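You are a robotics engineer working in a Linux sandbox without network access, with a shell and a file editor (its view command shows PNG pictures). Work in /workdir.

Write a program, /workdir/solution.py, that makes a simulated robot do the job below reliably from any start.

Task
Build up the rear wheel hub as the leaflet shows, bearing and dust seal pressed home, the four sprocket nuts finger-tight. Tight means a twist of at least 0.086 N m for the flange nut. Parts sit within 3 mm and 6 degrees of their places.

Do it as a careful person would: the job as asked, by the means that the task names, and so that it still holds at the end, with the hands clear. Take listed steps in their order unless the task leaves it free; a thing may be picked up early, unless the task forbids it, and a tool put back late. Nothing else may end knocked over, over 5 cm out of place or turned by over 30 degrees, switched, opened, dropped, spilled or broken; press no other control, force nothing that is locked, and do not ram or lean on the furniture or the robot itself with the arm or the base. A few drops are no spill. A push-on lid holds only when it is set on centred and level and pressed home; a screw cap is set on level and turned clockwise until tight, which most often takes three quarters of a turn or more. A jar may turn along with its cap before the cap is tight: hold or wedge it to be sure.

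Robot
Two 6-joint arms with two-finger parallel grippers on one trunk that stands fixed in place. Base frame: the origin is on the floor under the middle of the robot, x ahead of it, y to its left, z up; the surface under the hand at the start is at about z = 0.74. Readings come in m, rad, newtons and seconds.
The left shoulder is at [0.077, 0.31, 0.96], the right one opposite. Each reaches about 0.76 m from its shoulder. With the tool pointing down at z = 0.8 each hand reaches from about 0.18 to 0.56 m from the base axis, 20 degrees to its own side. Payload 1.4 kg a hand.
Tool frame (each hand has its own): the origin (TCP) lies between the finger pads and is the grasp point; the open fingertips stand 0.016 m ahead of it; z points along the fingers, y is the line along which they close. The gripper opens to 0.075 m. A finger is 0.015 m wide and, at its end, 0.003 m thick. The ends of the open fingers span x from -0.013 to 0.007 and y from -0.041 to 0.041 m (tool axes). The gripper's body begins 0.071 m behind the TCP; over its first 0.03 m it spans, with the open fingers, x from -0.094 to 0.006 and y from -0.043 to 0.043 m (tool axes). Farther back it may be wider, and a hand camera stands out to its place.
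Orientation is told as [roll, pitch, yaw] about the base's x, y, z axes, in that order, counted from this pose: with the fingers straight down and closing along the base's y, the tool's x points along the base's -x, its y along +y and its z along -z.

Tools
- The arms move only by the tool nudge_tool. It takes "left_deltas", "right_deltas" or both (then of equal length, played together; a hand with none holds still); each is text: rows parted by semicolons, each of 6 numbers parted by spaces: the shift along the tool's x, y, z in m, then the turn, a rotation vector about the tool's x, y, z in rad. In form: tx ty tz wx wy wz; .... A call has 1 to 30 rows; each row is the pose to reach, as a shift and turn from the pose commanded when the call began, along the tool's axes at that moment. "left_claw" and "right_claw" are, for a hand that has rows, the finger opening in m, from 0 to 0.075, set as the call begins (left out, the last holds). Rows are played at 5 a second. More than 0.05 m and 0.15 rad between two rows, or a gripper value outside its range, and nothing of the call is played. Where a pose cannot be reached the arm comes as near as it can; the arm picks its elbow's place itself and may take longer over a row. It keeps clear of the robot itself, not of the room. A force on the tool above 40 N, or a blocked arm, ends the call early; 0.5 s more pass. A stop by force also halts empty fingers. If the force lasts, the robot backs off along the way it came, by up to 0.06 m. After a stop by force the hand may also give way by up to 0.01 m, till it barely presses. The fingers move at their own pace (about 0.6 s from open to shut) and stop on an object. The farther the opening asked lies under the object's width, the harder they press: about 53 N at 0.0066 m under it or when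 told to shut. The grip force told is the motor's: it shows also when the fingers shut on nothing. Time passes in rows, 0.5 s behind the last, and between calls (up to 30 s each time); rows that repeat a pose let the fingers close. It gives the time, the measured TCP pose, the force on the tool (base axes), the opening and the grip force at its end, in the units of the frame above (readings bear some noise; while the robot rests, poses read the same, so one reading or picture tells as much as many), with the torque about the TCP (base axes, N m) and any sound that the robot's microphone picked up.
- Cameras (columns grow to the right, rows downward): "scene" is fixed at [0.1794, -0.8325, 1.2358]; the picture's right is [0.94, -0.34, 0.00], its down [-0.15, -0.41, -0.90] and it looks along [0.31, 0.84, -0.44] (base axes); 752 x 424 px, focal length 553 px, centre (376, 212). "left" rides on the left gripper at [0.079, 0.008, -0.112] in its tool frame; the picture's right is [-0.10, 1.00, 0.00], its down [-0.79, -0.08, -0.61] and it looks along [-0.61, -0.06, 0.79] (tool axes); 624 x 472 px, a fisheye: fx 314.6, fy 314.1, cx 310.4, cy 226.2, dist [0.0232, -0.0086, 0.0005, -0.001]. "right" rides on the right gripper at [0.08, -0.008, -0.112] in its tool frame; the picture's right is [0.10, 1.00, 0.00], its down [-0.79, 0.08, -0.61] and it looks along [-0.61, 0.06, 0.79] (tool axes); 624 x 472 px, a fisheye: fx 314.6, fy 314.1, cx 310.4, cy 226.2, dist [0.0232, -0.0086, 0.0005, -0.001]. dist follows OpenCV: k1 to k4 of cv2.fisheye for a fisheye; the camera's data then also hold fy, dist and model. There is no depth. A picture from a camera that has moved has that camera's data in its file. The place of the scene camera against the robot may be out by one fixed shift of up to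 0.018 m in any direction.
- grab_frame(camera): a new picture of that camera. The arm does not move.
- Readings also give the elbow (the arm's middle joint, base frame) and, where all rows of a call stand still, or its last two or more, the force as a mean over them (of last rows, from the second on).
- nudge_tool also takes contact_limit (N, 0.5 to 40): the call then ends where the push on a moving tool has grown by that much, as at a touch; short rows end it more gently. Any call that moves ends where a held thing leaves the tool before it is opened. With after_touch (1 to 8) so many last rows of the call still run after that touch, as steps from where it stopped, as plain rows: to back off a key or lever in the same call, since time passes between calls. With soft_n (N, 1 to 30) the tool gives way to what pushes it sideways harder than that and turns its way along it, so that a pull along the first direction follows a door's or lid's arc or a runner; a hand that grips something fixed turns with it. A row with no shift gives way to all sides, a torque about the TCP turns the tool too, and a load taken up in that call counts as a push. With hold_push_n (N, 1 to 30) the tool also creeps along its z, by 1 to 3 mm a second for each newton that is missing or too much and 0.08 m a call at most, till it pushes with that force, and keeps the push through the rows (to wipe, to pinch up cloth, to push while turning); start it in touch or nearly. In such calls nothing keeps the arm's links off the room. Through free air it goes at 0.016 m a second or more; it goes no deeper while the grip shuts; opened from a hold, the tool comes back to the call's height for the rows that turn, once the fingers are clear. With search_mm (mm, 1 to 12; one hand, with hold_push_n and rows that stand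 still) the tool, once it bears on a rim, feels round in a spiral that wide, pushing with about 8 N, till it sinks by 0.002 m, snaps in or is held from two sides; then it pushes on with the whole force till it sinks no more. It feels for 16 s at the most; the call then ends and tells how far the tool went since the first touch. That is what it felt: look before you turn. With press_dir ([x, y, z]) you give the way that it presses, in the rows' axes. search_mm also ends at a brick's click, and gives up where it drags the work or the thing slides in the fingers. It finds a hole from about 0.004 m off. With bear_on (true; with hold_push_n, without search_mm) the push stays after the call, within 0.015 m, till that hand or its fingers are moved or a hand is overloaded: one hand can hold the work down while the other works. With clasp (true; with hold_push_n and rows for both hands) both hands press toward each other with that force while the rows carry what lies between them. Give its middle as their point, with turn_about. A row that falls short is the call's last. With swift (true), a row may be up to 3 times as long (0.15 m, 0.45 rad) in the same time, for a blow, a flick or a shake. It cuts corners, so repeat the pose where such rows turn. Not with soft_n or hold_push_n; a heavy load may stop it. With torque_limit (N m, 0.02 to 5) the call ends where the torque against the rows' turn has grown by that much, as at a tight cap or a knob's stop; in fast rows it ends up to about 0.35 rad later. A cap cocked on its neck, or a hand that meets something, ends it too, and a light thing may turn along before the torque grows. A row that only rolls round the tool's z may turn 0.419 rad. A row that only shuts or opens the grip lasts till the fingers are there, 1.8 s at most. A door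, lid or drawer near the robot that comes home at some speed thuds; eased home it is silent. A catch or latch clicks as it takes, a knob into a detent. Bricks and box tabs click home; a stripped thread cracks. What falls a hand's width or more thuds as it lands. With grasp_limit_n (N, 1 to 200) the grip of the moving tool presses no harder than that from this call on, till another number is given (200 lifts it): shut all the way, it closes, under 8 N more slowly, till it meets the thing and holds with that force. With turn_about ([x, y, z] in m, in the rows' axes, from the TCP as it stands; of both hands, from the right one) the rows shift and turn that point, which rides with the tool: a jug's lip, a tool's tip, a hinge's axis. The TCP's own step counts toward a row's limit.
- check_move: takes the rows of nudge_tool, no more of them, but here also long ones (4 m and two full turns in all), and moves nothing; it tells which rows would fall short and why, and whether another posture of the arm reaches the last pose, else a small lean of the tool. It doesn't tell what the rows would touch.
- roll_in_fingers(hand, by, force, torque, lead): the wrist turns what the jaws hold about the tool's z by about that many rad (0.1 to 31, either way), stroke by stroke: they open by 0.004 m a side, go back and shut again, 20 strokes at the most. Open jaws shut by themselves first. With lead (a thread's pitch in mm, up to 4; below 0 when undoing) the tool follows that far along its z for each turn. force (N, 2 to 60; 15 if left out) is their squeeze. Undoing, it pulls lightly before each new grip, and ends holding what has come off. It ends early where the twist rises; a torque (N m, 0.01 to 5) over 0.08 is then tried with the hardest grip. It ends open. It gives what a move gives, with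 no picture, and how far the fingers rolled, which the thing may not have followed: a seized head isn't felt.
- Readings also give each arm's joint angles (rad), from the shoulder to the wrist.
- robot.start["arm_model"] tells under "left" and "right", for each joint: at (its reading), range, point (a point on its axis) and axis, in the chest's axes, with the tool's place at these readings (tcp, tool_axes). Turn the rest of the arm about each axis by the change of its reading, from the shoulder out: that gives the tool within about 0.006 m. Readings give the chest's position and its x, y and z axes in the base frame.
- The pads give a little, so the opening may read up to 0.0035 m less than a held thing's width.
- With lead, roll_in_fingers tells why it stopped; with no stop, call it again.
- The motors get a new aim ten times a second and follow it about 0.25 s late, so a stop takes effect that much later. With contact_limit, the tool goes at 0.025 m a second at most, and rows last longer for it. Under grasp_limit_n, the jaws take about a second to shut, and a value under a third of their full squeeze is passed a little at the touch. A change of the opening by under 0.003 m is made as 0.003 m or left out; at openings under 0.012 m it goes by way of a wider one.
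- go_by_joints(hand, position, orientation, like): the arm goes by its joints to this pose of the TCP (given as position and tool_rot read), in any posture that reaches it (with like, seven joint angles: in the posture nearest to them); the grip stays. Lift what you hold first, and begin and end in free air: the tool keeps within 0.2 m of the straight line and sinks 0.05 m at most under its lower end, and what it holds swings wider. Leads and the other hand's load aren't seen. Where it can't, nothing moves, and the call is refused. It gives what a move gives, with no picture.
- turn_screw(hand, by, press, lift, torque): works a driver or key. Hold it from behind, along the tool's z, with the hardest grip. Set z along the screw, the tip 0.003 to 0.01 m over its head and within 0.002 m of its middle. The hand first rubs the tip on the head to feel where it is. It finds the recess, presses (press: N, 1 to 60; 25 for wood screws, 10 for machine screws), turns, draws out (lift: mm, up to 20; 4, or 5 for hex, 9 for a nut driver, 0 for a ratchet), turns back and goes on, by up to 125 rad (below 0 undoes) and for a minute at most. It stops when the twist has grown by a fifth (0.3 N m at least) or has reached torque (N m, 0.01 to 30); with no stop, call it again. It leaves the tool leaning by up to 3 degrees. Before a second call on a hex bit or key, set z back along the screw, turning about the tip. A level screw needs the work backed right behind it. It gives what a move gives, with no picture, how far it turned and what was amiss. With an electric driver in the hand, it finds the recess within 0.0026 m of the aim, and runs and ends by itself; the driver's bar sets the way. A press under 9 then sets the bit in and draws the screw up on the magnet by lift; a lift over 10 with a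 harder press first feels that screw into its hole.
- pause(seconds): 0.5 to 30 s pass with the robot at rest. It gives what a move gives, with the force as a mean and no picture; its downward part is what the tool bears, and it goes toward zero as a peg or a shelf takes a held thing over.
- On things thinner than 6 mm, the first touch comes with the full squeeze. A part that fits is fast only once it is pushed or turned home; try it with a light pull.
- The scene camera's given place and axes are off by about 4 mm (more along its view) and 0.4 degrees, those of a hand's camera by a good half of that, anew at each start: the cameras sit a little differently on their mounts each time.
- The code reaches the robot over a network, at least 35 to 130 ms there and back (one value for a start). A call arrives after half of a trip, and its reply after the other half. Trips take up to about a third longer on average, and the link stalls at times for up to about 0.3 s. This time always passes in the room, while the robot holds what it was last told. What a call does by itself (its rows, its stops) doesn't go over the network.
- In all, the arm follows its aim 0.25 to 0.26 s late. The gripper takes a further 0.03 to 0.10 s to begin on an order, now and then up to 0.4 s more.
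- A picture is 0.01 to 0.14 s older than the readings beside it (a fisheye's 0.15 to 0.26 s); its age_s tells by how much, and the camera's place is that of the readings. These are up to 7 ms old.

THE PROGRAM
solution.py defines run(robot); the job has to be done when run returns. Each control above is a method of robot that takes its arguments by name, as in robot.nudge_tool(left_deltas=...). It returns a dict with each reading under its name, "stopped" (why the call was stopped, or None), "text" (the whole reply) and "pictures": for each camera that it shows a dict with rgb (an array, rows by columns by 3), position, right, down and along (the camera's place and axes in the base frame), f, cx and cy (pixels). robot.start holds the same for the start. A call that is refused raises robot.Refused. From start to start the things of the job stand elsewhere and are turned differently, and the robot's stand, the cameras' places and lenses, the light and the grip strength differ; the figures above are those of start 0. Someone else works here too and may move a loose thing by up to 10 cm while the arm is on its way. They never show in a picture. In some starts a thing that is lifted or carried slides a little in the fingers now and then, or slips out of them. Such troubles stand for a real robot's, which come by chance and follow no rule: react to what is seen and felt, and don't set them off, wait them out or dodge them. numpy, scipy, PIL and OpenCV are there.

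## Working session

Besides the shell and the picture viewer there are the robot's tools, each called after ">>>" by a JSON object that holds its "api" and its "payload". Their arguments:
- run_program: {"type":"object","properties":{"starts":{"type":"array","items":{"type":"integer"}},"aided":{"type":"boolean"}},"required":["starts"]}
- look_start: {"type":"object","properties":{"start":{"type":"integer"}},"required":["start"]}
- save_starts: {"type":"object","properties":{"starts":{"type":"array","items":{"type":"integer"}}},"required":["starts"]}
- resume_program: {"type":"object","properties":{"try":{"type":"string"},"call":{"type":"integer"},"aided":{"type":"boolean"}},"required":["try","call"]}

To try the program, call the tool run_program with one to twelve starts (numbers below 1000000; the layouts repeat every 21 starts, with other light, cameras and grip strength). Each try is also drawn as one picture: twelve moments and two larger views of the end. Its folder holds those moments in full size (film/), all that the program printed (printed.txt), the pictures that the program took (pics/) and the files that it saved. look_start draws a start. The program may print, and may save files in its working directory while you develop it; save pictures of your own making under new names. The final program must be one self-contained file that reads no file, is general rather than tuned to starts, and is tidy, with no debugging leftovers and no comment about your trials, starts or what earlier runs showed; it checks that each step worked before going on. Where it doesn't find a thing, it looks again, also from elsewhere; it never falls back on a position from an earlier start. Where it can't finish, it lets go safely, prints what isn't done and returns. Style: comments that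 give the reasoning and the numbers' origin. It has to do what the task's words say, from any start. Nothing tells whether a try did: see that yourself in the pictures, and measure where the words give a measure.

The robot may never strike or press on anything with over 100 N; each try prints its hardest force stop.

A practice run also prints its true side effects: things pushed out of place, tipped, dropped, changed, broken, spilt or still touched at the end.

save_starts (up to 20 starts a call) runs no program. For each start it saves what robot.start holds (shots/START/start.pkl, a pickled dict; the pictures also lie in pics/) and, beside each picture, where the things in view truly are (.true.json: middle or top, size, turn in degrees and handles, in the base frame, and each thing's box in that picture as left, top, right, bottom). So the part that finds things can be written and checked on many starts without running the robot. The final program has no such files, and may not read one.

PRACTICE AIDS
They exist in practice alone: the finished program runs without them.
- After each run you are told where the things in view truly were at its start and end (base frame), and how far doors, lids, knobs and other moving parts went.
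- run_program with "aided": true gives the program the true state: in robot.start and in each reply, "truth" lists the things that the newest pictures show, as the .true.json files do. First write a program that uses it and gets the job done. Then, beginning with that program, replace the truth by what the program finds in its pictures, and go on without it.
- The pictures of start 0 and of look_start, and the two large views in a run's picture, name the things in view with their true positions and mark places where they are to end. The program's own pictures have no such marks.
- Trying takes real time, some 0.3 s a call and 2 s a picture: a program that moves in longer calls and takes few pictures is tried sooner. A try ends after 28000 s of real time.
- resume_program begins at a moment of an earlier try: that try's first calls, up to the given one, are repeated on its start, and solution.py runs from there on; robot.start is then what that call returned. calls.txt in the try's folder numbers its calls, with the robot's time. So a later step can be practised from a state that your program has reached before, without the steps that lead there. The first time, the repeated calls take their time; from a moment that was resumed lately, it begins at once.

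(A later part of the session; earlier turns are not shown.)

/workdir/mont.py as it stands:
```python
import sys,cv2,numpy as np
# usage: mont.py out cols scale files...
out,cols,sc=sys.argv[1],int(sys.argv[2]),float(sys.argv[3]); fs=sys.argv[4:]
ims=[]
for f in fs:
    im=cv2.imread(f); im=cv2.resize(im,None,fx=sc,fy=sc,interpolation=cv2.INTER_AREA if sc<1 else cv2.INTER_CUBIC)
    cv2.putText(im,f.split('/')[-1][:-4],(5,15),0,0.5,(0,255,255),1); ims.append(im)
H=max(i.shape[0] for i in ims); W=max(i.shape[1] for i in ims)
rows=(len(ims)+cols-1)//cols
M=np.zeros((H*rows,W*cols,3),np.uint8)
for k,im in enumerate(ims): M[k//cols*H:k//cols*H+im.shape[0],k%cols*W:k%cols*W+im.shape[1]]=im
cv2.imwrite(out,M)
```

```bash
cd /workdir/runs/060_start157; grep -n "CHECKPOINT\|Setback" log.txt | cut -c1-150 | tail -22; awk '/CHECKPOINT.*nut 3/{f=1} f' log.txt | cut -c1-190 | head -70
```

```text
88:#251 t430 CHECKPOINT 5
106:#302 t503 CHECKPOINT 6
124:#352 t581 CHECKPOINT 7
145:#414 t692 CHECKPOINT 8
155:#443 t730 CHECKPOINT 9
166:#473 t771 CHECKPOINT 10
211:#566 t1036 CHECKPOINT 11
257:#658 t1306 CHECKPOINT 12
265:#688 t1364 >> Setback: the nut has to be taken another way
308:#779 t1625 CHECKPOINT 13
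326:#839 t1720 >> Setback: the fingers miss the nut
328:#848 t1738 >> Setback: the fingers miss the nut
330:#857 t1757 >> Setback: the fingers miss the nut
332:#866 t1777 >> Setback: the fingers miss the nut
334:#874 t1797 >> Setback: the fingers miss the nut
336:#883 t1816 >> Setback: the fingers miss the nut
338:#891 t1837 >> Setback: the fingers miss the nut
340:#900 t1855 >> Setback: the fingers miss the nut
343:#909 t1874 >> Setback: the fingers miss the nut
345:#918 t1895 >> Setback: the fingers miss the nut
347:#927 t1916 >> Setback: the fingers miss the nut
349:#936 t1935 >> Setback: the fingers miss the nut
```

View /workdir/runs/060_start157/film.png

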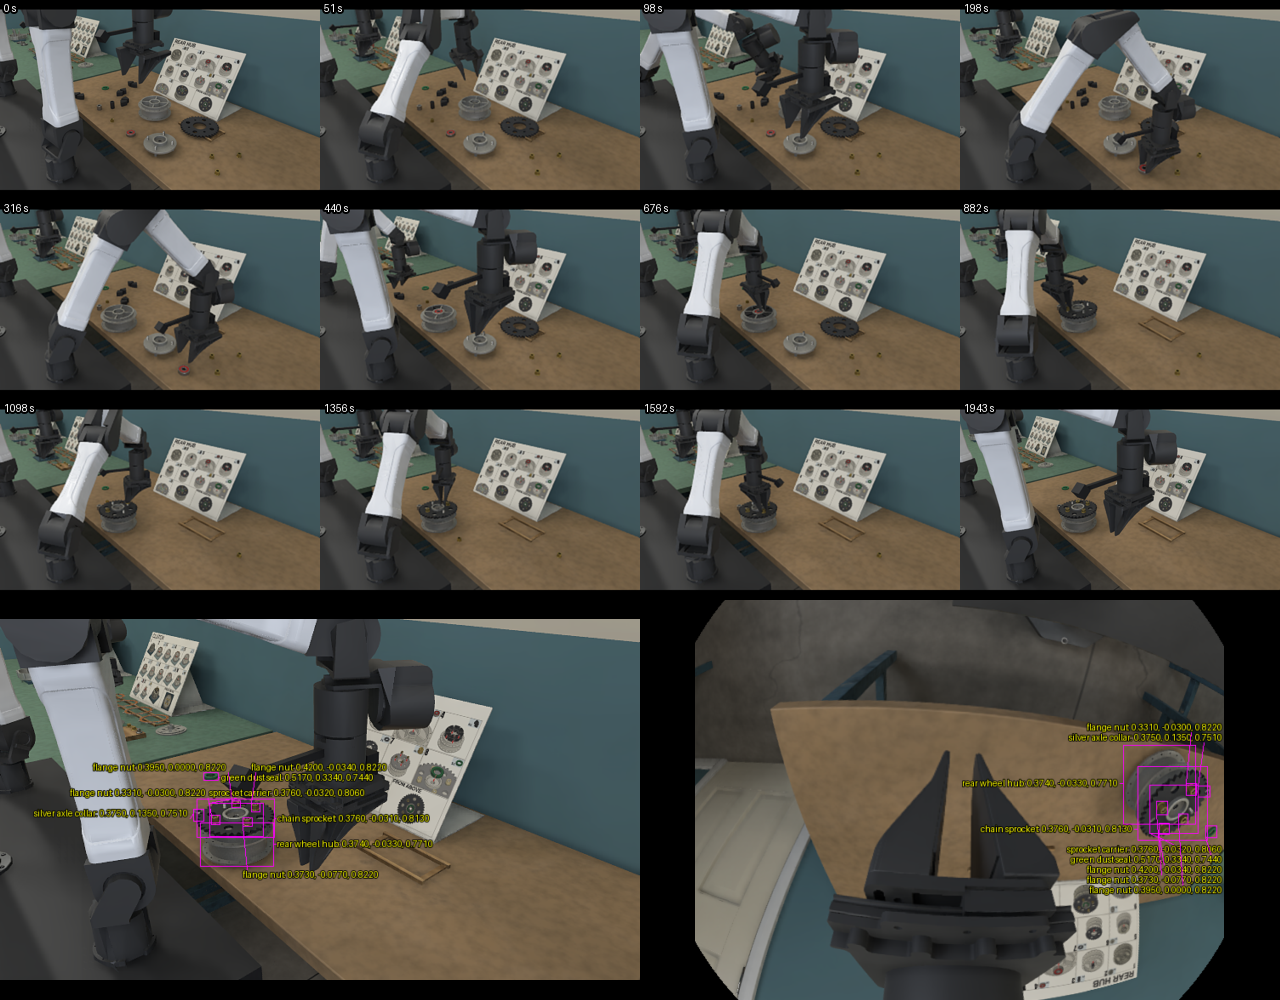

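```bash
cd /workdir/runs/060_start157; sed -n 308,331p log.txt | cut -c1-230; ls d | tail -50 | tr '\n' ' '; cat /workdir/dev/log.py | head -80
```

```text
#779 t1625 CHECKPOINT 13
#780 t1628 ferry nut right lean 0.35 cost 0.68 [577.5 -468.9] -> [460.0 -480.0]
#788 t1640 miss [0.2 -0.4 0.5 -0.3 0.0 1.2]
#790 t1643 grip w14.8 m 0.64 off [-0.6 0.8 1.0 -0.1 -0.1 -4.7]
#799 t1657 fetch nut right lean 0.00 cost 0.12 [461.3 -480.6] -> [380.0 14.6]
#806 t1672 sight nut m 0.75 moved [-2.8 1.4 0.3 0.0 0.0 -1.2] z 0.3
#810 t1676 miss [0.2 -0.6 1.0 -0.0 -0.1 -0.7]
#812 t1678 grip w15.0 m 0.56 off [0.1 0.6 0.8 0.1 -0.3 -1.4]
#816 t1688 gauge [-1.3 -1.9 57.1 -0.5 -0.0 -2.0] m 0.69 0.70 w15.0 TRUE-est [1.6 -1.5 3.2] h12
#818 t1690 gauge [1.9 7.3 43.7 0.4 -0.0 -1.4] m 0.69 0.68 w15.0 TRUE-est [1.4 -0.7 2.8] h13
#821 t1693 gauge [3.4 7.1 37.1 0.3 -0.2 -3.4] m 0.73 0.70 w15.0 TRUE-est [1.9 -1.1 3.5] h12
#821 t1693 touch -3.938
#823 t1695 gauge [-0.6 -0.5 47.7 -0.2 -0.1 -1.7] m 0.77 0.69 w15.0 TRUE-est [0.9 0.7 -1.3] h13
#825 t1698 gauge [0.8 -0.4 46.0 -0.2 -0.1 -0.1] m 0.73 0.68 w15.0 TRUE-est [1.0 0.7 -0.5] h13
#827 t1700 gauge [0.4 0.1 48.3 0.0 -0.0 -0.7] m 0.74 0.69 w15.0 TRUE-est [1.0 0.3 -1.8] h13
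#830 t1703   held m 0.58 slid [0.2 -4.3 -2.2 -1.7 -0.4 2.1]
#830 t1703 gauge [-2.4 2.9 38.0 0.6 1.5 1.4] m 0.58 0.68 w14.6 TRUE-est [1.9 0.3 0.5] h16
#835 t1709 height nut 6.0 tilt 0.8 m 0.47 TRUE-est [10.0 -10.6 -9.9] h23
#839 t1720 >> Setback: the fingers miss the nut
#844 t1727 height nut 9.3 tilt 2.7 m 0.41 TRUE-est [19.8 -20.3 -14.2] h25
#848 t1738 >> Setback: the fingers miss the nut
#853 t1746 height nut 10.6 tilt 0.4 m 0.41 TRUE-est [19.8 -20.4 -15.5] h25
#857 t1757 >> Setback: the fingers miss the nut
#862 t1765 height nut 12.1 tilt 1.0 m 0.45 TRUE-est [19.9 -20.4 -16.9] h25
0674_held.jpg 0686_sight.jpg 0688_sight.jpg 0696_sight.jpg 0698_sight.jpg 0700_sight.jpg 0702_grip.jpg 0706_gauge.jpg 0708_gauge.jpg 0711_gauge.jpg 0713_gauge.jpg 0715_gauge.jpg 0718_gauge.jpg 0723_height.jpg 0733_height.jpg 0740_height.jpg 0747_height.jpg 0754_height.jpg 0761_height.jpg 0768_height.jpg 0779_height.jpg 0784_sight.jpg 0786_sight.jpg 0788_sight.jpg 0790_grip.jpg 0806_sight.jpg 0808_sight.jpg 0810_sight.jpg 0812_grip.jpg 0816_gauge.jpg 0818_gauge.jpg 0821_gauge.jpg 0823_gauge.jpg 0825_gauge.jpg 0827_gauge.jpg 0830_gauge.jpg 0830_held.jpg 0835_height.jpg 0844_height.jpg 0853_height.jpg 0862_height.jpg 0871_height.jpg 0879_height.jpg 0888_height.jpg 0896_height.jpg 0905_base.jpg 0905_height.jpg 0914_height.jpg 0923_height.jpg 0932_height.jpg 

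# ---- development logger (never part of the final program)
import pickle, os, traceback, io
np.set_printoptions(precision=3,suppress=True,linewidth=200)
DEV=dict(n=0,t=0,truth=[],pic=0,step=0,job=None)
def W(*a):
    with open('log.txt','a') as f: print('#%d t%.0f'%(DEV['n'],DEV['t']),*a,file=f)
def tilt_of(pose): return np.arccos(np.clip(pose[2,2],-1,1))
def mm(v): return '['+' '.join('%.1f'%x for x in np.ravel(v)*1e3)+']'
def six(v): return '['+' '.join('%.1f'%x for x in v*([1e3]*3+[57.3]*3))+']'
def extra(r): return ' | '.join(l for l in r['text'].split('\n') if not l.startswith(('time','left_','right_','chest','stops so far')) and 'joints allow' not in l and l)
class Spy:
    def __init__(s,robot): s.robot=robot; s.start=robot.start; s.Refused=robot.Refused
    def __getattr__(s,k):
        def f(**a):
            try: r=getattr(s.robot,k)(**a)
            except s.Refused as e: W('REFUSED',k,e); raise
            DEV['n']+=1; DEV['t']=r.get('time',DEV['t'])
            if k=='grab_frame': DEV['truth']=r.get('truth') or []
            elif extra(r) and 'go_by' not in k: W('  said:',extra(r)[:200])
            return r
        return f
def draw(view,items,name=None,half=None,size=400):
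    pts=[]
    for shape,pose,*o in items:
        e=view.seen_edges(shape,pose,o[0] if o else ())
        if len(e)==0: continue
        _,px,n,_=view.trace(e,pose); m,c=view.nearest_edges(px,n,2); pts.append(np.c_[px,(abs(m)<.6)&(c>.5)])
    pts=np.vstack(pts) if pts else np.array([[312,230,0.]])
    c=(pts[:,:2].max(0)+pts[:,:2].min(0))/2; hw=half or max(45,np.ptp(pts[:,:2],axis=0).max()/2+15); sc=size/2/hw
    M=np.array([[sc,0,size/2-c[0]*sc],[0,sc,size/2-c[1]*sc]]); im=cv2.warpAffine(view.rgb[...,::-1].copy(),M,(size,size),flags=cv2.INTER_CUBIC)
    for u in pts: cv2.circle(im,tuple(int(v) for v in (u[:2]@M[:,:2].T+M[:,2])*16),14,(0,255,0) if u[2] else (0,0,255),-1,cv2.LINE_AA,4)
    if name:
        os.makedirs('d',exist_ok=True); cv2.putText(im,name,(3,14),0,.5,(0,255,255),1); cv2.imwrite('d/'+name+'.jpg',im,[1,88])
    return im
class Pk(pickle.Pickler):
    def persistent_id(s,o):
        if isinstance(o,Spy): return 'robot'
        if isinstance(o,(Kind,Shape)):
            for k,v in globals().items():
                if v is o: return k
            for K in KINDS:
                for i,P in enumerate(K.postures):
                    if o is P or o is P.shape: return 'KINDS[%d].postures[%d]'%(KINDS.index(K),i)+('' if o is P else '.shape')
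        if isinstance(o,type) and o.__name__=='Refused': return 'refused'
        if isinstance(o,type) and globals().get(o.__name__) is o and o.__name__ in('Job','Hand','Bench','Part','View','Fit','Arm','Calibration'): return o.__name__
def dump(name,o):
    with open(name,'wb') as f: Pk(f).dump(o)
def load(name,robot=None):
    class U(pickle.Unpickler):
        def persistent_load(s,k): return robot if k=='robot' else getattr(robot,'Refused',None) if k=='refused' else eval(k)
    return U(open(name,'rb')).load()
def keep(tag,view,**o):
    os.makedirs('k',exist_ok=True); v=View.__new__(View); v.__dict__={k:x for k,x in view.__dict__.items() if k not in('image','grain','colours','past_hand','arm')}
    dump('k/%04d_%s.pkl'%(DEV['n'],tag),dict(view=v,truth=DEV['truth'],**o))
TN=dict(sprocket='chain')
def true_of(kind,near):
    L=[t for t in DEV['truth'] if TN.get(kind.name,kind.name) in t['name'] and not(kind.name=='sprocket' and 'carrier' in t['name'])]
    if L:
        t=min(L,key=lambda t:length(np.array(t['centre'][:2])-near[:2])); return np.array([*t['centre'][:2],t['foot_top_z'][0]]),t
    return None,None
def true_rel(part_kind,pose):
    J=DEV['job']; b,_=true_of(J.base.kind,J.base.pose[:3,3])
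    if b is None: return ''
    p,t=true_of(part_kind,pose[:3,3]+b-J.base.pose[:3,3])
    return '' if p is None else 'TRUE-est %s h%.0f'%(mm((p-b)-(pose[:3,3]-J.base.pose[:3,3])),1e3*np.ptp(t['foot_top_z']))
def LOG(tag,*a):
    J=DEV['job']; name='%04d_%s'%(DEV['n'],tag)
    if tag in('ferry','drag','fetch','flip'):
        p=a[0]; W(tag,p.part.kind.name,p.hand.side,'lean %.2f cost %.2f'%(np.arccos(min(1,-p.grasp[2,2])),p.cost),mm(p.part.pose[:2,3]),'->',mm(p.goal[:2,3]))
    elif tag=='gauge':
        rel,held,view,hand=a; base=DEV['basefit']; W(tag,six(rel),'m %.2f %.2f'%(held.match,base.match),'w%.1f'%(hand.opening()*1e3),true_rel(hand.part.kind,held.pose))
        draw(view,[(hand.part.shape,held.pose,J.bench.around(J.base.pose)),(J.base.shape,J.base.pose,J.bench.around(J.base.pose,J.base)+[(hand.part.shape,held.pose)])],name); keep(tag,view,held=hand.part,fit=held,parts=J.bench.parts,base=J.base)
    elif tag=='height':
        part,h,fit,view=a; W(tag,part.kind.name,'%.1f tilt %.1f m %.2f'%(h*1e3,tilt_of(inverse(J.base.pose)@fit.pose)/DEG,fit.match),true_rel(part.kind,fit.pose))
        draw(view,[(part.shape,fit.pose,J.bench.around(part.pose,part))],name); keep(tag,view,part=part,parts=J.bench.parts,base=J.base)
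    elif tag=='identify':
        views,kinds,guess,fits,ev=a
        if len(kinds)>1 and max(f.match for f in fits.ravel())>.45:
```

```bash
cd /workdir/runs/060_start157; python ../../mont.py /workdir/v/a1.png 4 0.8 d/0827_gauge.jpg d/0830_gauge.jpg d/0835_height.jpg d/0844_height.jpg; cd /workdir/runs/060_start149; grep -n "" log.txt | sed -n '/CHECKPOINT 9/,$p' | cut -c1-200 | head -70
```

```text
157:#452 t801 CHECKPOINT 9
158:#453 t804 drag sprocket right lean 0.42 cost 1.02 [648.5 -302.9] -> [500.0 -280.0]
159:#461 t817 miss [0.3 0.1 1.8 0.1 -0.2 -0.1]
160:#463 t819 miss [-0.6 0.8 0.3 0.3 0.1 0.2]
161:#465 t821 grip w47.6 m 0.90 off [-0.7 -0.2 -0.3 0.2 -0.0 0.1]
162:#471 t832 sight sprocket m 0.45 moved [-3.5 0.2 -2.0 -0.7 -1.6 -0.2] z 0.2
163:#471 t832 fetch sprocket right lean 0.00 cost 0.27 [489.6 -279.8] -> [417.3 -88.0]
164:#478 t843 sight sprocket m 0.42 moved [-0.5 -0.1 -0.7 0.1 0.0 0.2] z -0.6
165:#480 t846 sight sprocket m 0.41 moved [0.0 0.0 -0.4 0.2 -0.2 0.5] z -0.9
166:#482 t848 sight sprocket m 0.41 moved [0.6 0.3 -0.1 0.2 0.0 0.3] z -1.1
167:#482 t848 miss [-0.9 0.2 0.2 0.1 0.0 0.3]
168:#484 t850 grip w46.9 m 0.39 off [0.7 0.6 -0.6 0.4 0.1 1.2]
169:#488 t857   held m 0.39 slid [-0.9 0.2 -0.7 1.2 1.0 -0.2]
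170:#488 t857 gauge [-2.1 -1.5 49.7 0.8 1.2 -0.2] m 0.39 0.68 w46.6 TRUE-est [0.2 -0.4 -2.7] h11
171:#490 t859   held m 0.39 slid [-0.0 -0.0 -0.1 0.1 0.1 -0.3]
172:#490 t859 gauge [-0.2 -1.2 45.4 -0.0 0.9 -0.0] m 0.39 0.71 w46.6 TRUE-est [1.0 -0.3 -0.4] h6
173:#492 t862   held m 0.40 slid [0.0 0.0 -0.0 0.1 -0.1 0.2]
174:#492 t862 gauge [-0.1 -0.6 46.0 -0.4 -0.0 0.0] m 0.40 0.68 w46.6 TRUE-est [0.6 -0.5 -1.9] h8
175:#495 t865   held m 0.39 slid [-0.0 0.0 -0.1 -0.2 0.9 -0.3]
176:#495 t865 gauge [0.7 -0.1 40.3 0.2 1.1 -0.7] m 0.39 0.64 w46.6 TRUE-est [-0.2 -0.2 0.7] h6
177:#497 t868   held m 0.39 slid [0.0 -0.1 -0.1 0.4 -0.3 0.3]
178:#497 t868 gauge [-0.1 0.6 44.4 -0.1 -0.2 0.6] m 0.39 0.66 w46.6 TRUE-est [0.8 0.4 -1.4] h9
179:#499 t870   held m 0.37 slid [0.1 -0.1 -0.1 0.1 -0.0 0.1]
180:#499 t870 gauge [-1.0 -0.1 45.8 -0.2 -0.4 0.1] m 0.37 0.64 w46.6 TRUE-est [0.7 -0.0 -1.8] h8
181:#501 t872   held m 0.38 slid [0.0 0.0 -0.1 -0.3 0.0 -0.2]
182:#501 t872 gauge [-0.1 0.6 47.9 -0.0 -0.2 -0.1] m 0.38 0.69 w46.6 TRUE-est [0.5 -0.5 -0.9] h7
183:#504 t876   held m 0.37 slid [-0.0 -0.0 0.0 0.3 0.3 0.3]
184:#504 t876 gauge [1.4 0.8 40.1 0.7 1.0 0.2] m 0.37 0.66 w46.6 TRUE-est [-0.2 0.5 -0.1] h8
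185:#506 t878   held m 0.38 slid [0.0 -0.0 0.0 0.2 -0.1 -0.1]
186:#506 t878 gauge [-0.9 -0.0 43.8 -0.1 -0.4 0.3] m 0.38 0.66 w46.6 TRUE-est [0.2 -0.4 -1.7] h10
187:#508 t880   held m 0.38 slid [-0.0 0.0 -0.0 -0.1 -0.1 0.0]
188:#508 t880 gauge [-0.8 -0.5 46.6 0.2 -0.2 0.1] m 0.38 0.69 w46.6 TRUE-est [0.1 0.1 -1.6] h9
189:#510 t883   held m 0.37 slid [0.0 -0.0 -0.0 -0.0 -0.0 -0.0]
190:#510 t883 gauge [0.3 0.9 50.5 -0.4 -0.6 -0.3] m 0.37 0.75 w46.6 TRUE-est [0.7 -0.4 -1.5] h9
191:#512 t885   held m 0.36 slid [0.0 -0.1 -0.1 -0.2 0.2 0.2]
192:#512 t885 gauge [-0.5 -1.3 42.3 0.7 0.2 0.5] m 0.36 0.66 w46.6 TRUE-est [-0.3 -0.3 -0.3] h7
193:#514 t888   held m 0.38 slid [0.0 -0.0 -0.0 0.2 -0.3 -0.1]
194:#514 t888 gauge [0.6 0.8 49.9 -0.5 0.0 -0.3] m 0.38 0.75 w46.6 TRUE-est [0.5 -0.5 -1.9] h9
195:#517 t891   held m 0.38 slid [-0.0 0.1 0.0 -0.1 0.5 0.1]
196:#517 t891 gauge [1.2 0.2 39.9 -0.1 0.6 -0.6] m 0.38 0.64 w46.6 TRUE-est [0.0 0.1 1.1] h7
197:#519 t894   held m 0.39 slid [0.0 0.0 -0.0 0.1 -0.3 0.0]
198:#519 t894 gauge [-1.3 0.6 42.3 -0.4 -0.2 0.4] m 0.39 0.62 w46.6 TRUE-est [1.1 -0.9 -2.3] h9
199:#521 t896   held m 0.39 slid [-0.0 -0.1 -0.0 -0.2 0.3 -0.4]
200:#521 t896 gauge [0.4 -0.6 44.9 -0.3 0.2 -0.6] m 0.39 0.68 w46.6 TRUE-est [0.8 -0.3 -0.9] h8
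201:#523 t898   held m 0.38 slid [-0.0 0.0 -0.0 -0.2 -0.1 -0.1]
202:#523 t898 gauge [0.9 0.5 47.6 -0.0 -0.3 0.1] m 0.38 0.67 w46.6 TRUE-est [0.0 -0.2 -0.6] h8
203:#525 t901   held m 0.38 slid [0.0 -0.0 0.0 0.1 0.1 -0.1]
204:#525 t901 gauge [0.1 -1.3 45.2 0.2 0.8 -0.3] m 0.38 0.68 w46.6 TRUE-est [-0.2 -0.3 -0.2] h7
205:#527 t903   held m 0.39 slid [-0.0 -0.1 -0.0 0.1 -0.2 0.2]
206:#527 t903 gauge [0.7 0.1 48.7 0.4 -1.3 0.2] m 0.39 0.67 w46.6 TRUE-est [-0.9 0.7 -0.7] h10
207:#530 t906   held m 0.36 slid [-0.0 0.1 -0.0 0.2 0.2 0.1]
208:#530 t906 gauge [0.0 1.2 41.4 -0.4 -0.7 0.3] m 0.36 0.61 w46.6 TRUE-est [0.1 0.3 -1.4] h10
209:#532 t909   held m 0.40 slid [0.0 -0.0 0.0 -0.2 0.0 0.0]
210:#532 t909 gauge [-0.2 -0.2 45.8 0.6 -0.1 0.0] m 0.40 0.71 w46.6 TRUE-est [1.3 0.7 -0.8] h8
211:#535 t912   held m 0.38 slid [0.1 0.0 0.0 -0.2 0.9 -0.4]
212:#535 t912 gauge [1.5 0.3 39.4 1.0 -0.6 -1.1] m 0.38 0.63 w46.6 TRUE-est [-1.2 0.5 1.6] h6
213:#540 t918   YAW ERROR -16.8
214:#540 t918   base m 0.52 [1.4 -1.2 -1.2 0.3 -0.1 -15.9]
215:#540 t918 height sprocket 18.2 tilt 0.9 m 0.43 TRUE-est [0.7 0.7 -1.5] h6
216:#545 t927 press 3 False [-0.4 -0.0 -1.3 0.1 -0.3 -0.2]
217:#546 t928 press 6 False [-1.4 0.8 -2.4 0.1 -0.3 -0.2]
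218:#548 t930   YAW ERROR 38.3
219:#548 t930   base m 0.73 [-0.2 1.3 -1.1 -0.2 -0.8 -34.8]
220:#548 t930 tips -0.4839
221:#553 t936   YAW ERROR -15.8
222:#553 t936   base m 0.74 [1.7 -1.8 0.3 0.1 -0.4 35.9]
223:#553 t936 height sprocket 18.1 tilt 0.8 m 0.77 TRUE-est [1.3 -0.1 -1.4] h6
224:#558 t945 press 3 False [-0.2 1.0 -0.4 0.3 -0.4 -0.0]
225:#559 t946 press 6 False [0.2 0.5 -1.0 0.2 -0.5 -0.0]
226:#561 t948   YAW ERROR -16.6
```

View /workdir/v/a1.png

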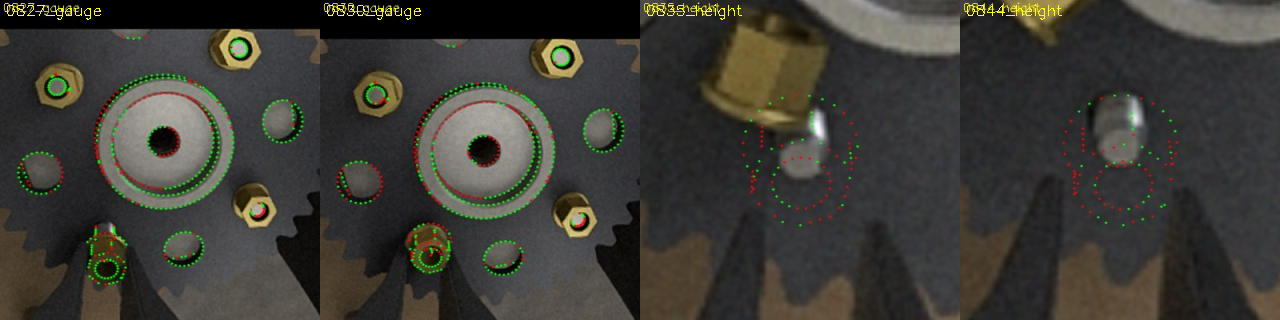

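```bash
cd /workdir; cat src/e_bench.py
```

```text
# ---------------------------------------------------------------- the kinds of parts

ALL_TURNS = np.array([turn(z=yaw) for yaw in np.arange(24) * 15 * DEG])
LEANS = tuple(np.arange(14) * 0.07)       # at 0.91 rad the camera comes down to the bench
SURE, DOUBTFUL = 0.6, 0.4        # shares of a shape's edges that match: on bare wood about 0.2 do
TIPS = 16 * MM                   # from the TCP to the fingertips


def round_grips(radius, z, width, angles, at=0):
    """Grips (x, y, height of the fingertips, yaw, width) that close along a radius of a circle about (at, 0)."""
    return [(at + radius * np.cos(a), radius * np.sin(a), z, a + side * np.pi / 2, width) for a in angles for side in (-1, 1)]


class Kind:
    """A sort of part. It looks alike in `turns` places round its axis (0: in all), and `discs` (x, y, radius, top) cover it."""

    def __init__(self, name, shape, colour, grips, count=1, turns=0, discs=None, rough=(), weight=0.3, rest=0, squeeze=200):
        self.name, self.shape, self.colour, self.count, self.turns = name, shape, colour, count, turns
        self.grips, self.rough, self.weight, self.rest, self.squeeze = grips, list(rough), weight, rest * MM, squeeze
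        self.discs = np.array(discs or [(0, 0, shape.radius / MM, shape.height / MM)]) * MM
        self.radius = (length(self.discs[:, :2]) + self.discs[:, 2]).max()
        self.sort, self.postures, self.flips, self.sure = self, [self], [], SURE
        self.gripped, self.leans = shape, LEANS          # how it looks in the fingers, and how far they may lean to lift it
        self.hull = np.vstack([arc(radius, z, at=(x, y))[::3, :3] * MM for x, y, radius, top in self.discs / MM for z in (0, top)])

    def may_fall(self, rotation, turns, discs, grips, flips, sure=SURE):
        """Adds a way to lie. Let go after any of the rotations `flips` (in degrees, the best first), it lies nearer to upright."""
        shape = Shape([self.shape.sharp], self.shape.solid, self.shape.barrels, self.shape.set_on_bench(rotation))
        # Where the proper grips are out of reach, it is brought nearer by any grip across its middle.
        rough = [(0, 0, grips[0][2], yaw, np.ptp(apply(turn(z=-yaw), shape.points)[:, 1]) / MM, 1.0) for yaw in ROUND[::3]]
        fallen = Kind(self.name, shape, self.colour, grips, turns=turns, discs=discs, squeeze=min(self.squeeze, 20),
                      rough=[grip for grip in rough if grip[4] < 60])
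        fallen.sort, fallen.flips = self, [shape.set_on_bench(turn(*np.multiply(flip, DEG))) for flip in flips]
        fallen.sure = sure
        self.postures.append(fallen)

    def yaws(self):
        """The turns to start a fit from: so close that the part's rim moves by 7 mm from one to the next."""
        return np.arange(0, 2 * np.pi / self.turns - 0.01, min(7 * MM / self.radius, 20 * DEG)) if self.turns else [0.0]

    def likenesses(self):
        """The turns that leave the part as it is."""
        return ALL_TURNS[::len(ALL_TURNS) // self.turns if self.turns else 1]

    def doubt(self, across):
        """How far a part that stands on the bench may be from where it is thought to be; the rack may tilt its sprocket."""
        return spread(across, 3, 3, 6) if self.rest else spread(across, 1.5, 0.4, 8)

    @functools.cache
    def grasps(self, leans, rough):
        """The tool's poses in the part's frame, with the width, the lean and a cost for each."""
        grasps = []
        for (x, y, z, yaw, width, *cost), lean in itertools.product(self.grips + self.rough * rough, leans):
            # The more the fingers lean, the more it is a corner, 6 mm off the axis, that grips and that is lowest.
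            corner = 5.4 * np.sin(lean)
            tips = tool_pose(np.array([x, y, z + (6 - abs(corner)) * abs(np.sin(lean))]) * MM, yaw, lean)
            grasps.append((tips @ shift(x=-corner * MM, z=-TIPS), width * MM, lean, abs(lean) + sum(cost)))
        return [np.array(column) for column in zip(*grasps)]


ROUND, HALF_ROUND, QUARTERS = np.arange(36) * 10 * DEG, np.arange(18) * 10 * DEG, np.arange(4) * 90 * DEG
# The hub is drawn along by its wall, clear of the ribs and above the flange.
HUBS = Kind("hub", HUB, "grey", round_grips(58.4, 54, 4.2, np.add.outer(QUARTERS, np.arange(25, 66, 10) * DEG).ravel()),
            turns=4, discs=[(0, 0, 72, 50.3), (0, 0, 60.5, 62)], weight=0)
CARRIERS = Kind("carrier", CARRIER, "grey", round_grips(0, 27, 51.6, QUARTERS[:2]), turns=4,
                discs=[(0, 0, 58, 24), (0, 0, 49, 41)], weight=4.7)
# The sprocket is wider than the fingers open, so they take it between bore and rim. It lies on a rack.
SPROCKETS = Kind("sprocket", SPROCKET, "black", round_grips(49.7, 1, 47.7, np.arange(16) * 22.5 * DEG), turns=4, discs=[(0, 0, 74, 6)], weight=6.2, rest=9)
SPROCKETS.leans = LEANS[:3]      # leaning more, only the fingertips' corners hold the thin plate
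# A damper is taken lightly, since it squashes, and across its middle, where it hangs level. Failing that it is taken
# by one lobe; out of reach, askew; at worst from corner to corner, which mostly just spins it round.
DAMPERS = Kind("damper", DAMPER, "black",
               round_grips(39.3, 14, 31.5, [0], -POCKET) + [(*grip, 0.35) for grip in round_grips(40, 15, 30.6, (-0.41, 0.41), -POCKET)],
               count=4, turns=1, squeeze=15, discs=[(1, 17.5, 21, 22), (1, -17.5, 21, 22)],
               rough=[(x, y, 12, yaw + skew, width, 0.45) for x, y, _, yaw, width in round_grips(40, 0, 31, (-0.5, -0.3, 0.3, 0.5), -POCKET)
                      for skew in (-0.15, 0, 0.15)]
               + [(-7.5, side * 10.3, 12, side * 67 * DEG + yaw, 58, 1.1) for side in (-1, 1) for yaw in QUARTERS[1::2]])
DAMPERS.gripped = damper_shape(0.98)
# The bearing is taken high up. Let go less than 3 mm deep in its seat, it may tip and jam.
BEARINGS = Kind("bearing", BEARING, "red", round_grips(0, 8.5, 36.6, HALF_ROUND))
# The seal is soft; held by its wall it stays round.
SEALS = Kind("seal", SEAL, "green", round_grips(16, 2.5, 8, ROUND), squeeze=12)
TUBES = Kind("tube", TUBE, "black", round_grips(0, 21, 18.9, HALF_ROUND))
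COLLARS = Kind("collar", COLLAR, "plain", round_grips(0, 12, 22.4, HALF_ROUND))
NUTS = Kind("nut", NUT, "brass", round_grips(0, 4.5, 13, np.arange(3) * np.pi / 3), count=4, turns=6, squeeze=30)
NUTS.sure = 0.53                 # its edges are faint on the wood, but nothing else has its colour
# Large parts come first, so that no small one is made out in a piece of a large one.
KINDS = [HUBS, CARRIERS, SPROCKETS, DAMPERS, BEARINGS, SEALS, TUBES, COLLARS, NUTS]
# The carrier with sprocket, nuts and seal fixed to it is lifted by the 6 mm of its boss that stand out.
UNITS = Kind("carrier", UNIT, "black", round_grips(0, 31.8, 51.6, QUARTERS[:2]), turns=4,
             discs=[(0, 0, 74, 30.3), (0, 0, 54, 42.3)], weight=11.5)
UNITS.leans = LEANS[:2]

# How a part may lie that has slipped out of the fingers. Taken with the fingers leaning one way and let go with them
# leaning the other, it turns by a right angle or so; the rest it falls by itself, or it takes a second go.
FLIP_LEANS = tuple(np.arange(-8, 14) * 0.07)
TUBES.may_fall(turn(y=90 * DEG), 2, [(x, 0, 12.6, 19) for x in (-8.5, 8.5)], [(x, 0, 3, yaw, 18.9) for x in (-6, 0) for yaw in (0, np.pi)],
               [(0, 85, 0), (0, 74, 0)])
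COLLARS.may_fall(turn(y=90 * DEG), 2, [(0, 0, 15.5, 22.4)], [(x, 0, 5, yaw, 22.4) for x in (0, 3) for yaw in (0, np.pi)],
                 [(0, -80, 0), (0, -66, 0)], sure=0.5)
NUTS.may_fall(turn(y=100 * DEG), 1, [(0, 0, 10, 17)], [(x, 0, 3, yaw, 15.5) for x in (0, 2) for yaw in (0, np.pi)], [(0, -85, 0), (0, -70, 0)], sure=0.53)
NUTS.may_fall(turn(y=np.pi), 6, [(0, 0, 8.6, 12)], [(0, 0, 5, yaw, 17) for yaw in (0, np.pi)], [(0, 85, 0), (0, 68, 0)])
# Upside down, a damper is taken by one lobe and stood on the other. From its outer or inner side or either end,
# it is tipped toward its bridge.
DAMPERS.may_fall(turn(y=np.pi), 1, [(0, 17.5, 21, 22), (0, -17.5, 21, 22)], round_grips(40, 13, 30.6, (np.pi - 0.5, np.pi + 0.5), POCKET),
                 [angle * np.array([side * np.cos(0.5), -np.sin(0.5), 0]) for angle in (105, 95, 85) for side in (-1, 1)])
for SPIN, TOP, PLACES in ((0, 36, (-14, 14)), (180, 36, (-14, 14)), (135, 52, (-13,)), (-135, 52, (13,))):
    DAMPERS.may_fall(turn(y=90 * DEG) @ turn(z=SPIN * DEG), 1, [(0, y, 16, TOP) for y in (-20, 0, 20)],
                     [(0, y, TOP - 16, yaw, 22) for y in PLACES for yaw in QUARTERS[1::2]], [(0, -55, 0), (0, -45, 0)], sure=0.68)


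class Part:
    def __init__(self, kind, pose):
        self.kind, self.shape, self.pose, self.level = kind, kind.shape, pose, TABLE
        self.fitted, self.fast = False, False        # whether it is in its place, and whether it holds there

    def discs(self):
        """Rows of x, y, radius and the height of the top, on the bench."""
        tops = apply(self.pose, self.kind.discs[:, [0, 1, 3]])
        return np.c_[tops[:, :2], self.kind.discs[:, 2], tops[:, 2]]


# ---------------------------------------------------------------- the bench and what lies on it

CELL = 2.5 * MM
GRID = np.stack(np.meshgrid(np.arange(0.2, 0.96, CELL), np.arange(-0.7, 0.7, CELL), indexing="ij"), -1)


def disc(radius):
    return cv2.getStructuringElement(cv2.MORPH_ELLIPSE, (2 * round(radius / CELL) + 1,) * 2)


def lookup(chart, points):
    cells = np.clip(np.round((points[..., :2] - GRID[0, 0]) / CELL).astype(int), 0, np.array(chart.shape) - 1)
    return chart[cells[..., 0], cells[..., 1]]


def largest_patch(mask):
    """The convex hull of a mask's largest patch."""
    count, patches, sizes, _ = cv2.connectedComponentsWithStats(mask)
    hull = np.zeros_like(mask)
    if count > 1:
        cv2.fillConvexPoly(hull, cv2.convexHull(cv2.findNonZero(np.uint8(patches == 1 + sizes[1:, -1].argmax()))), 1)
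    return hull


def stencil(kind, yaw):
    """Weights that count the cells under a part for it and those just round it against it."""
    half = round(kind.radius / CELL) + 5
    inside = np.zeros((2 * half + 1,) * 2, np.uint8)
    corners = np.round(apply(turn(z=yaw), kind.hull)[:, 1::-1] / CELL * 16).astype(np.int32) + 16 * half
    cv2.fillConvexPoly(inside, cv2.convexHull(corners), 1, shift=4)
    inside, around = cv2.erode(inside, disc(CELL)), cv2.dilate(inside, disc(4 * CELL)) - inside
    return inside / inside.sum() - 0.7 * around / around.sum()


class Bench:
    def __init__(self):
        self.kinds, self.parts = KINDS, []
        self.lost = []                               # kinds and last places of parts that have yet to be looked for
        self.dropped = set()                         # the kinds of which one may have fallen over
        self.hints = []                              # places where something was seen that may be a missing part
        # How far each cell lies inside the bench's free top. Until that is seen, it is taken to be what both hands reach.
        self.margin = np.min((0.24, 0.35) - abs(GRID - (0.54, 0)), axis=-1)
        # The leaflet's ends in y and its foot as a polynomial in y. Until it is seen, it is taken to be near and wide.
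        self.leaflet = -1.0, 1.0, [0.0, 0.62]

    def all(self, kind):
        return [part for part in self.parts if part.kind.sort is kind]

    def missing(self):
        return [kind for kind in self.kinds if len(self.all(kind)) < kind.count]

    def hear(self, sound):
        """A push fit snaps as it takes and pops as it lets go. It is the bearing that pops; it may snap back by itself."""
        for part in self.all(SEALS) * (sound == "snap") + self.all(BEARINGS):
            if part.fitted and part.fast != (sound == "snap"):
                part.fast = not part.fast
                break

    def unite(self, carrier):
        """Takes the carrier and all that sits on it for one loose part."""
        united = {part.kind for part in self.parts if part.fitted} - {HUBS, TUBES, BEARINGS, DAMPERS}
        self.kinds = [UNITS] + [kind for kind in self.kinds if kind not in united]
        self.parts = [part for part in self.parts if part is carrier or part.kind not in united]
        carrier.kind, carrier.shape, carrier.fitted = UNITS, UNIT, False

    def around(self, pose, *but):
        """The parts, as (shape, pose), that are near enough to hide something at this pose."""
        return [(part.shape, part.pose) for part in self.parts
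                if part not in but and length(part.pose[:2, 3] - pose[:2, 3]) < part.kind.radius + 0.1]

    def votes(self, views, colour, z, farthest):
        """For each cell at height z: how many views show it in this colour, and how many show it at all."""
        shown, seen = np.zeros((2, *GRID.shape[:2]), np.float32)
        for view in views:
            unexplained = np.uint8(view.past_hand)
            for part in self.parts:
                cv2.fillConvexPoly(unexplained, cv2.convexHull(np.int32(np.round(view.project(apply(part.pose, part.kind.hull))))), 0)
            unexplained = cv2.erode(unexplained, np.ones((7, 7)))
            pixels = np.float32(view.project(np.dstack([GRID, np.full(GRID.shape[:2], z)])))
            near = length(GRID - view.eye[:2]) < farthest
            shown += near * cv2.remap(unexplained * view.colours[colour], pixels, None, cv2.INTER_NEAREST)
            seen += near * cv2.remap(unexplained, pixels, None, cv2.INTER_NEAREST)
        return shown, seen

    def best_views(self, views, kind, pose, *but):
        """The views that show most of a part at this pose, the best first."""
        shown = []
        for view in views:
            if view.in_frame(view.project(apply(pose, kind.hull))).mean() > 0.75:
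                extents = [view.trace(edges, pose)[3].sum() for edges in (
                    view.seen_edges(kind.shape, pose, self.around(pose, *but)), view.seen_edges(kind.shape, pose, (), past_hand=False))]
                if extents[0] > 0.6 * extents[1]:
                    shown.append((extents[0], view))
        return [view for _, view in sorted(shown, key=lambda pair: -pair[0])]

    def refine(self, view, shape, guess, doubt, pixels, *but, yaws=(0,), reach=5):
        """The best fit of a shape within so many pixels of `guess`, from a start at each of these further turns."""
        others, fits = self.around(guess, *but), []
        for yaw in yaws:
            start = guess @ turn(z=yaw)
            # The slide gives a direction; the range is that which departs least from the guess, above all in height.
            ray = view.slide(shape, start, pixels, others)[:3, 3] - view.eye
            weighted = ray / doubt[:3] ** 2
            start = rigid(start[:3, :3], view.eye + ray * (weighted @ (guess[:3, 3] - view.eye)) / (weighted @ ray))
            fits.append(view.fit(shape, start, doubt, others, reach))
        return best_fit(fits)

    def patches(self, views, kind):
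        """Where a patch of this kind's colour and size stands out, as (score, pose), the likeliest first."""
        level = TABLE + kind.rest
        shown, seen = self.votes(views, kind.colour, level + kind.shape.height / 2, 0.45)
        # Floor and leaflet are grey and black too: along their borders nothing stands out.
        share = np.where(self.margin > 0, shown / (seen + 0.3), kind.colour in ("plain", "grey", "black"))
        yaws = kind.yaws()[::2] if kind.turns == 1 else [0.0]
        scores = np.array([cv2.filter2D(share, -1, stencil(kind, yaw)) for yaw in yaws])
        scores *= (self.margin > 0) & (self.gaps(GRID) > 0.5 * kind.discs[0, 2])
        while scores.max() > 0.28:
            index, *cell = np.unravel_index(scores.argmax(), scores.shape)
            yield scores.max(), upright((*GRID[tuple(cell)], level), yaws[index])
            scores *= length(GRID - GRID[tuple(cell)]) > max(kind.radius, 0.02)

    def identify(self, views, kinds, guess, *but):
        """The part, of one of these kinds, that explains most of what the best two views show near `guess`, and how well it matches."""
        found = []
        for view in self.best_views(views, kinds[0], guess, *but)[:2]:
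            for kind in kinds:
                # A damper's patch tells which way it lies, though not which is its front; unless it stands on end.
                lengthwise = kind.sort is DAMPERS and kind.shape.height < 0.04
                yaws = np.add.outer([0, np.pi], [-0.2, 0, 0.2]).ravel() if lengthwise else kind.yaws()
                found.append(self.refine(view, kind.shape, guess, kind.doubt(8), 12 + 12 * (kind.shape.height > 0.04), *but, yaws=yaws))
        if not found:
            return None, 0
        fits = np.reshape(found, (-1, len(kinds))).T
        evidence = [sum(fit.extent * (fit.match - kind.sure + 0.2) for fit in each) for kind, each in zip(kinds, fits)]
        best = best_fit(fits[np.argmax(evidence)])
        LOG("identify", views, kinds, guess, fits, evidence)
        return Part(kinds[np.argmax(evidence)], best.pose), best.match

    def search(self, views):
        """Adds the missing parts that these views show."""
        self.hints = []
        for kind in self.missing():
            for score, guess in itertools.islice(self.patches(views, kind), 6 if kind.radius > 0.03 else 20):
                # The more ways a part may lie, the sooner something else fits: only a clear patch may be a fallen part.
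                part, match = self.identify(views, kind.postures if kind in self.dropped and score > 0.4 else [kind], guess)
                LOG("patch", kind.name, guess[:2, 3], float(score), float(match))
                free = part and lookup(self.margin, part.pose[:2, 3]) > 3 * MM and self.gaps(part.pose[:2, 3]) > 0.5 * kind.discs[0, 2]
                if free and match > part.kind.sure:
                    self.parts.append(part)
                elif lookup(self.margin, guess[:2, 3]) > 0.015:
                    self.hints.append((score, kind, guess[:2, 3]))
                if kind not in self.missing():
                    break

    def resight(self, view, part, pixels):
        """Takes a loose part's place from this view. Returns how well it matched there."""
        guess = part.pose if part.kind.rest else levelled(part.pose, part.level)
        # A nut's flats show only from close by.
        yaws = np.array([0, -20, 20]) * DEG if part.kind.sort is NUTS and pixels > 5 else [0]
        fit = self.refine(view, part.shape, guess, part.kind.doubt(0.4 * pixels), pixels, part, yaws=yaws)
        if fit.match > DOUBTFUL:
            part.pose = fit.pose if part.kind.rest else levelled(fit.pose, fit.pose[2, 3])
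        LOG("sight", part, view, fit.match, guess)
        return fit.match

    def rectify(self, view, part):
        """From afar a small part is easily seen to lie in the wrong way. Returns whether this close view has put that right."""
        sort = part.kind.sort
        if sort in self.dropped and sort.radius < 0.02 and part.level == TABLE:
            other, match = self.identify([view], sort.postures, part.pose, part)
            if match > DOUBTFUL + 0.05 and other.kind is not part.kind:
                part.kind, part.shape, part.pose = other.kind, other.shape, other.pose
                return True
        return False

    def lose(self, part):
        self.parts.remove(part)
        self.lost.append((part.kind.sort, part.pose[:2, 3]))
        self.dropped.add(part.kind.sort)

    def review(self, view, *but):
        """Checks the loose parts near the hand, and strikes out those that are no longer where they were."""
        for part in [part for part in self.parts if not part.fitted and part.level == TABLE and part not in but]:
            if length(part.pose[:2, 3] - view.tool[:2, 3]) < 0.1 + part.kind.radius and self.best_views([view], part.kind, part.pose, part):
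                if self.resight(view, part, 12) < DOUBTFUL - 0.07:
                    self.lose(part)

    def discs(self, *but):
        return np.vstack([np.zeros((0, 4))] + [part.discs() for part in self.parts if part not in but])

    def gaps(self, places, *but):
        """How far these places lie from the nearest part."""
        return functools.reduce(np.minimum, (length(places[..., :2] - (x, y)) - radius for x, y, radius, _ in self.discs(*but)), 1.0)

    def chart(self, views):
        """Finds the bench's top from where the views show wood, and on it the leaflet from where they show paper."""
        wood, seen = self.votes(views, "wood", TABLE, 0.6)
        paper, _ = self.votes(views, "grey", TABLE, 0.6)
        top = largest_patch(cv2.erode(np.uint8(wood > 0.6 * seen), disc(CELL)))
        paper = top * (paper > 0.5 * seen) * (wood < 0.15 * seen)
        for operation, radius in ((cv2.MORPH_CLOSE, 0.005), (cv2.MORPH_OPEN, 0.015), (cv2.MORPH_CLOSE, 0.04)):
            paper = cv2.morphologyEx(paper, operation, disc(radius))
        paper = largest_patch(paper)
        if paper.any():
            # Of the leaning leaflet only the foot is seen where it is.
            columns = np.flatnonzero(paper.any(axis=0))
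            x, y = GRID[paper.argmax(axis=0)[columns], columns].T
            foot = np.polyfit(y[len(y) // 5:-len(y) // 5], x[len(y) // 5:-len(y) // 5], 1)
            ends = y[x < np.polyval(foot, y) + 0.03]
            self.leaflet = ends.min(), ends.max(), foot
        # No finger reaches 0.8 m from its shoulder.
        reached = np.max([0.8 - length(GRID - shoulder[:2]) for shoulder in SHOULDERS.values()], axis=0)
        self.margin = np.min([cv2.distanceTransform(top, cv2.DIST_L2, 5) * CELL, reached,
                              self.off_leaflet(np.dstack([GRID, np.full(top.shape, TABLE)]))], axis=0)

    def off_leaflet(self, points):
        """How far points are from the leaflet. It leans back by some 30 degrees; 24 are allowed for."""
        right, left, foot = self.leaflet
        x, y, z = np.moveaxis(points, -1, 0)
        return np.maximum(np.maximum(right - y, y - left), 0.91 * (np.polyval(foot, y) + 0.45 * (z - TABLE) - x)) - 4 * MM

    def clearance(self, points, *but):
        """For each set of points: how near it comes to the leaflet or a part."""
        least = self.off_leaflet(points).min(axis=-1)
        for x, y, radius, top in self.discs(*but):
            least = np.minimum(least, np.maximum(length(points[..., :2] - (x, y)) - radius, points[..., 2] - top).min(axis=-1))
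        return least

    def skyline(self):
        """The height of the highest part; that of the hub, if it is yet to be found."""
        return max(TABLE + HUB.height, self.discs()[:, 3].max(initial=0))
```

```bash
cd /workdir/runs/060_start149; python ../../mont.py /workdir/v/a1.png 4 0.8 d/0465_grip.jpg d/0471_sight.jpg d/0478_sight.jpg d/0535_gauge.jpg;  grep -n "" log.txt | sed -n '227,275p' | cut -c1-170
```

```text
227:#561 t948 tips -0.5014
228:#566 t954   YAW ERROR -16.5
229:#566 t954 height sprocket 18.2 tilt 0.9 m 0.46 TRUE-est [1.0 0.5 -1.5] h6
230:#571 t962 press 3 False [0.2 0.4 -0.8 0.1 -0.5 -0.2]
231:#572 t963 press 6 False [0.6 0.0 -1.5 0.1 -0.4 -0.3]
232:#574 t964   YAW ERROR 37.9
233:#574 t964   base m 0.74 [0.8 0.3 -0.6 -0.1 -0.1 -35.6]
234:#574 t964 tips -0.3939
235:#579 t971   YAW ERROR -15.6
236:#579 t971   base m 0.73 [1.0 -1.4 0.4 0.1 -0.5 36.5]
237:#579 t971 height sprocket 18.1 tilt 0.7 m 0.77 TRUE-est [1.3 -0.0 -1.4] h6
238:#579 t971 >> Setback: the sprocket doesn't sit right, and has to come out again
239:#580 t973 ferry sprocket right lean 0.00 cost 0.26 [418.6 -86.3] -> [500.0 -280.0]
240:#588 t983 miss [0.2 0.2 0.2 0.2 0.1 -0.1]
241:#590 t985 grip w48.3 m 0.86 off [0.3 0.2 1.5 0.1 0.1 -0.3]
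242:#599 t1000 fetch sprocket right lean 0.00 cost 0.25 [499.9 -278.5] -> [418.3 -87.8]
243:#602 t1004   base m 0.75 [-1.5 0.9 1.5 0.0 0.4 14.1]
244:#610 t1016 miss [-0.6 -0.6 -1.3 -0.0 -0.0 0.1]
245:#612 t1018 miss [1.3 -1.4 0.7 0.2 -0.1 0.0]
246:#614 t1020 grip w48.3 m 0.90 off [0.9 -0.5 0.7 0.1 -0.0 -0.2]
247:#616 t1025   said: stopped in row 11 (right hand): the held thing left the tool; the commanded pose is now the measured one
248:#616 t1025 >> Setback: the sprocket slipped out of the fingers
249:#622 t1032 find sprocket [ 0.419 -0.089] ['sprocket']
250:#625 t1040 find sprocket [0.4  0.04] ['sprocket']
251:#628 t1050 find sprocket [ 0.55 -0.12] ['sprocket']
252:#631 t1060 find sprocket [0.55 0.04] ['sprocket']
253:#635 t1069 find sprocket [ 0.4  -0.28] ['sprocket']
254:#637 t1072 find sprocket [ 0.55 -0.28] ['sprocket']
255:#640 t1078 find sprocket [0.4  0.52] ['sprocket']
256:#642 t1081 find sprocket [0.55 0.52] ['sprocket']
257:#644 t1084 find sprocket [0.7  0.52] ['sprocket']
258:#647 t1089 find sprocket [0.4  0.36] ['sprocket']
259:#649 t1092 find sprocket [0.55 0.36] ['sprocket']
260:#651 t1095 find sprocket [0.7  0.36] ['sprocket']
261:#654 t1099 find sprocket [0.4 0.2] ['sprocket']
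262:#657 t1107 find sprocket [ 0.7  -0.28] ['sprocket']
263:#660 t1111 find sprocket [ 0.7  -0.12] ['sprocket']
264:#663 t1115 find sprocket [ 0.55 -0.28] ['sprocket']
265:#666 t1123 find sprocket [0.55 0.2 ] ['sprocket']
266:#668 t1126 find sprocket [0.7 0.2] ['sprocket']
267:#672 t1135 find sprocket [ 0.7 -0.6] ['sprocket']
268:#676 t1145 find sprocket [0.55 0.04] ['sprocket']
269:#680 t1154 find sprocket [ 0.4 -0.6] ['sprocket']
270:#682 t1158 find sprocket [ 0.4  -0.28] ['sprocket']
271:#684 t1162 find sprocket [ 0.508 -0.253] ['sprocket']
272:#686 t1166 find sprocket [ 0.55 -0.6 ] ['sprocket']
273:#690 t1176 sight collar m 0.59 moved [1.0 2.8 -0.1 0.0 0.0 0.2] z -0.1
274:#690 t1176 find sprocket [0.7  0.04] ['sprocket']
275:#694 t1186 find sprocket [ 0.55 -0.12] ['sprocket']
```

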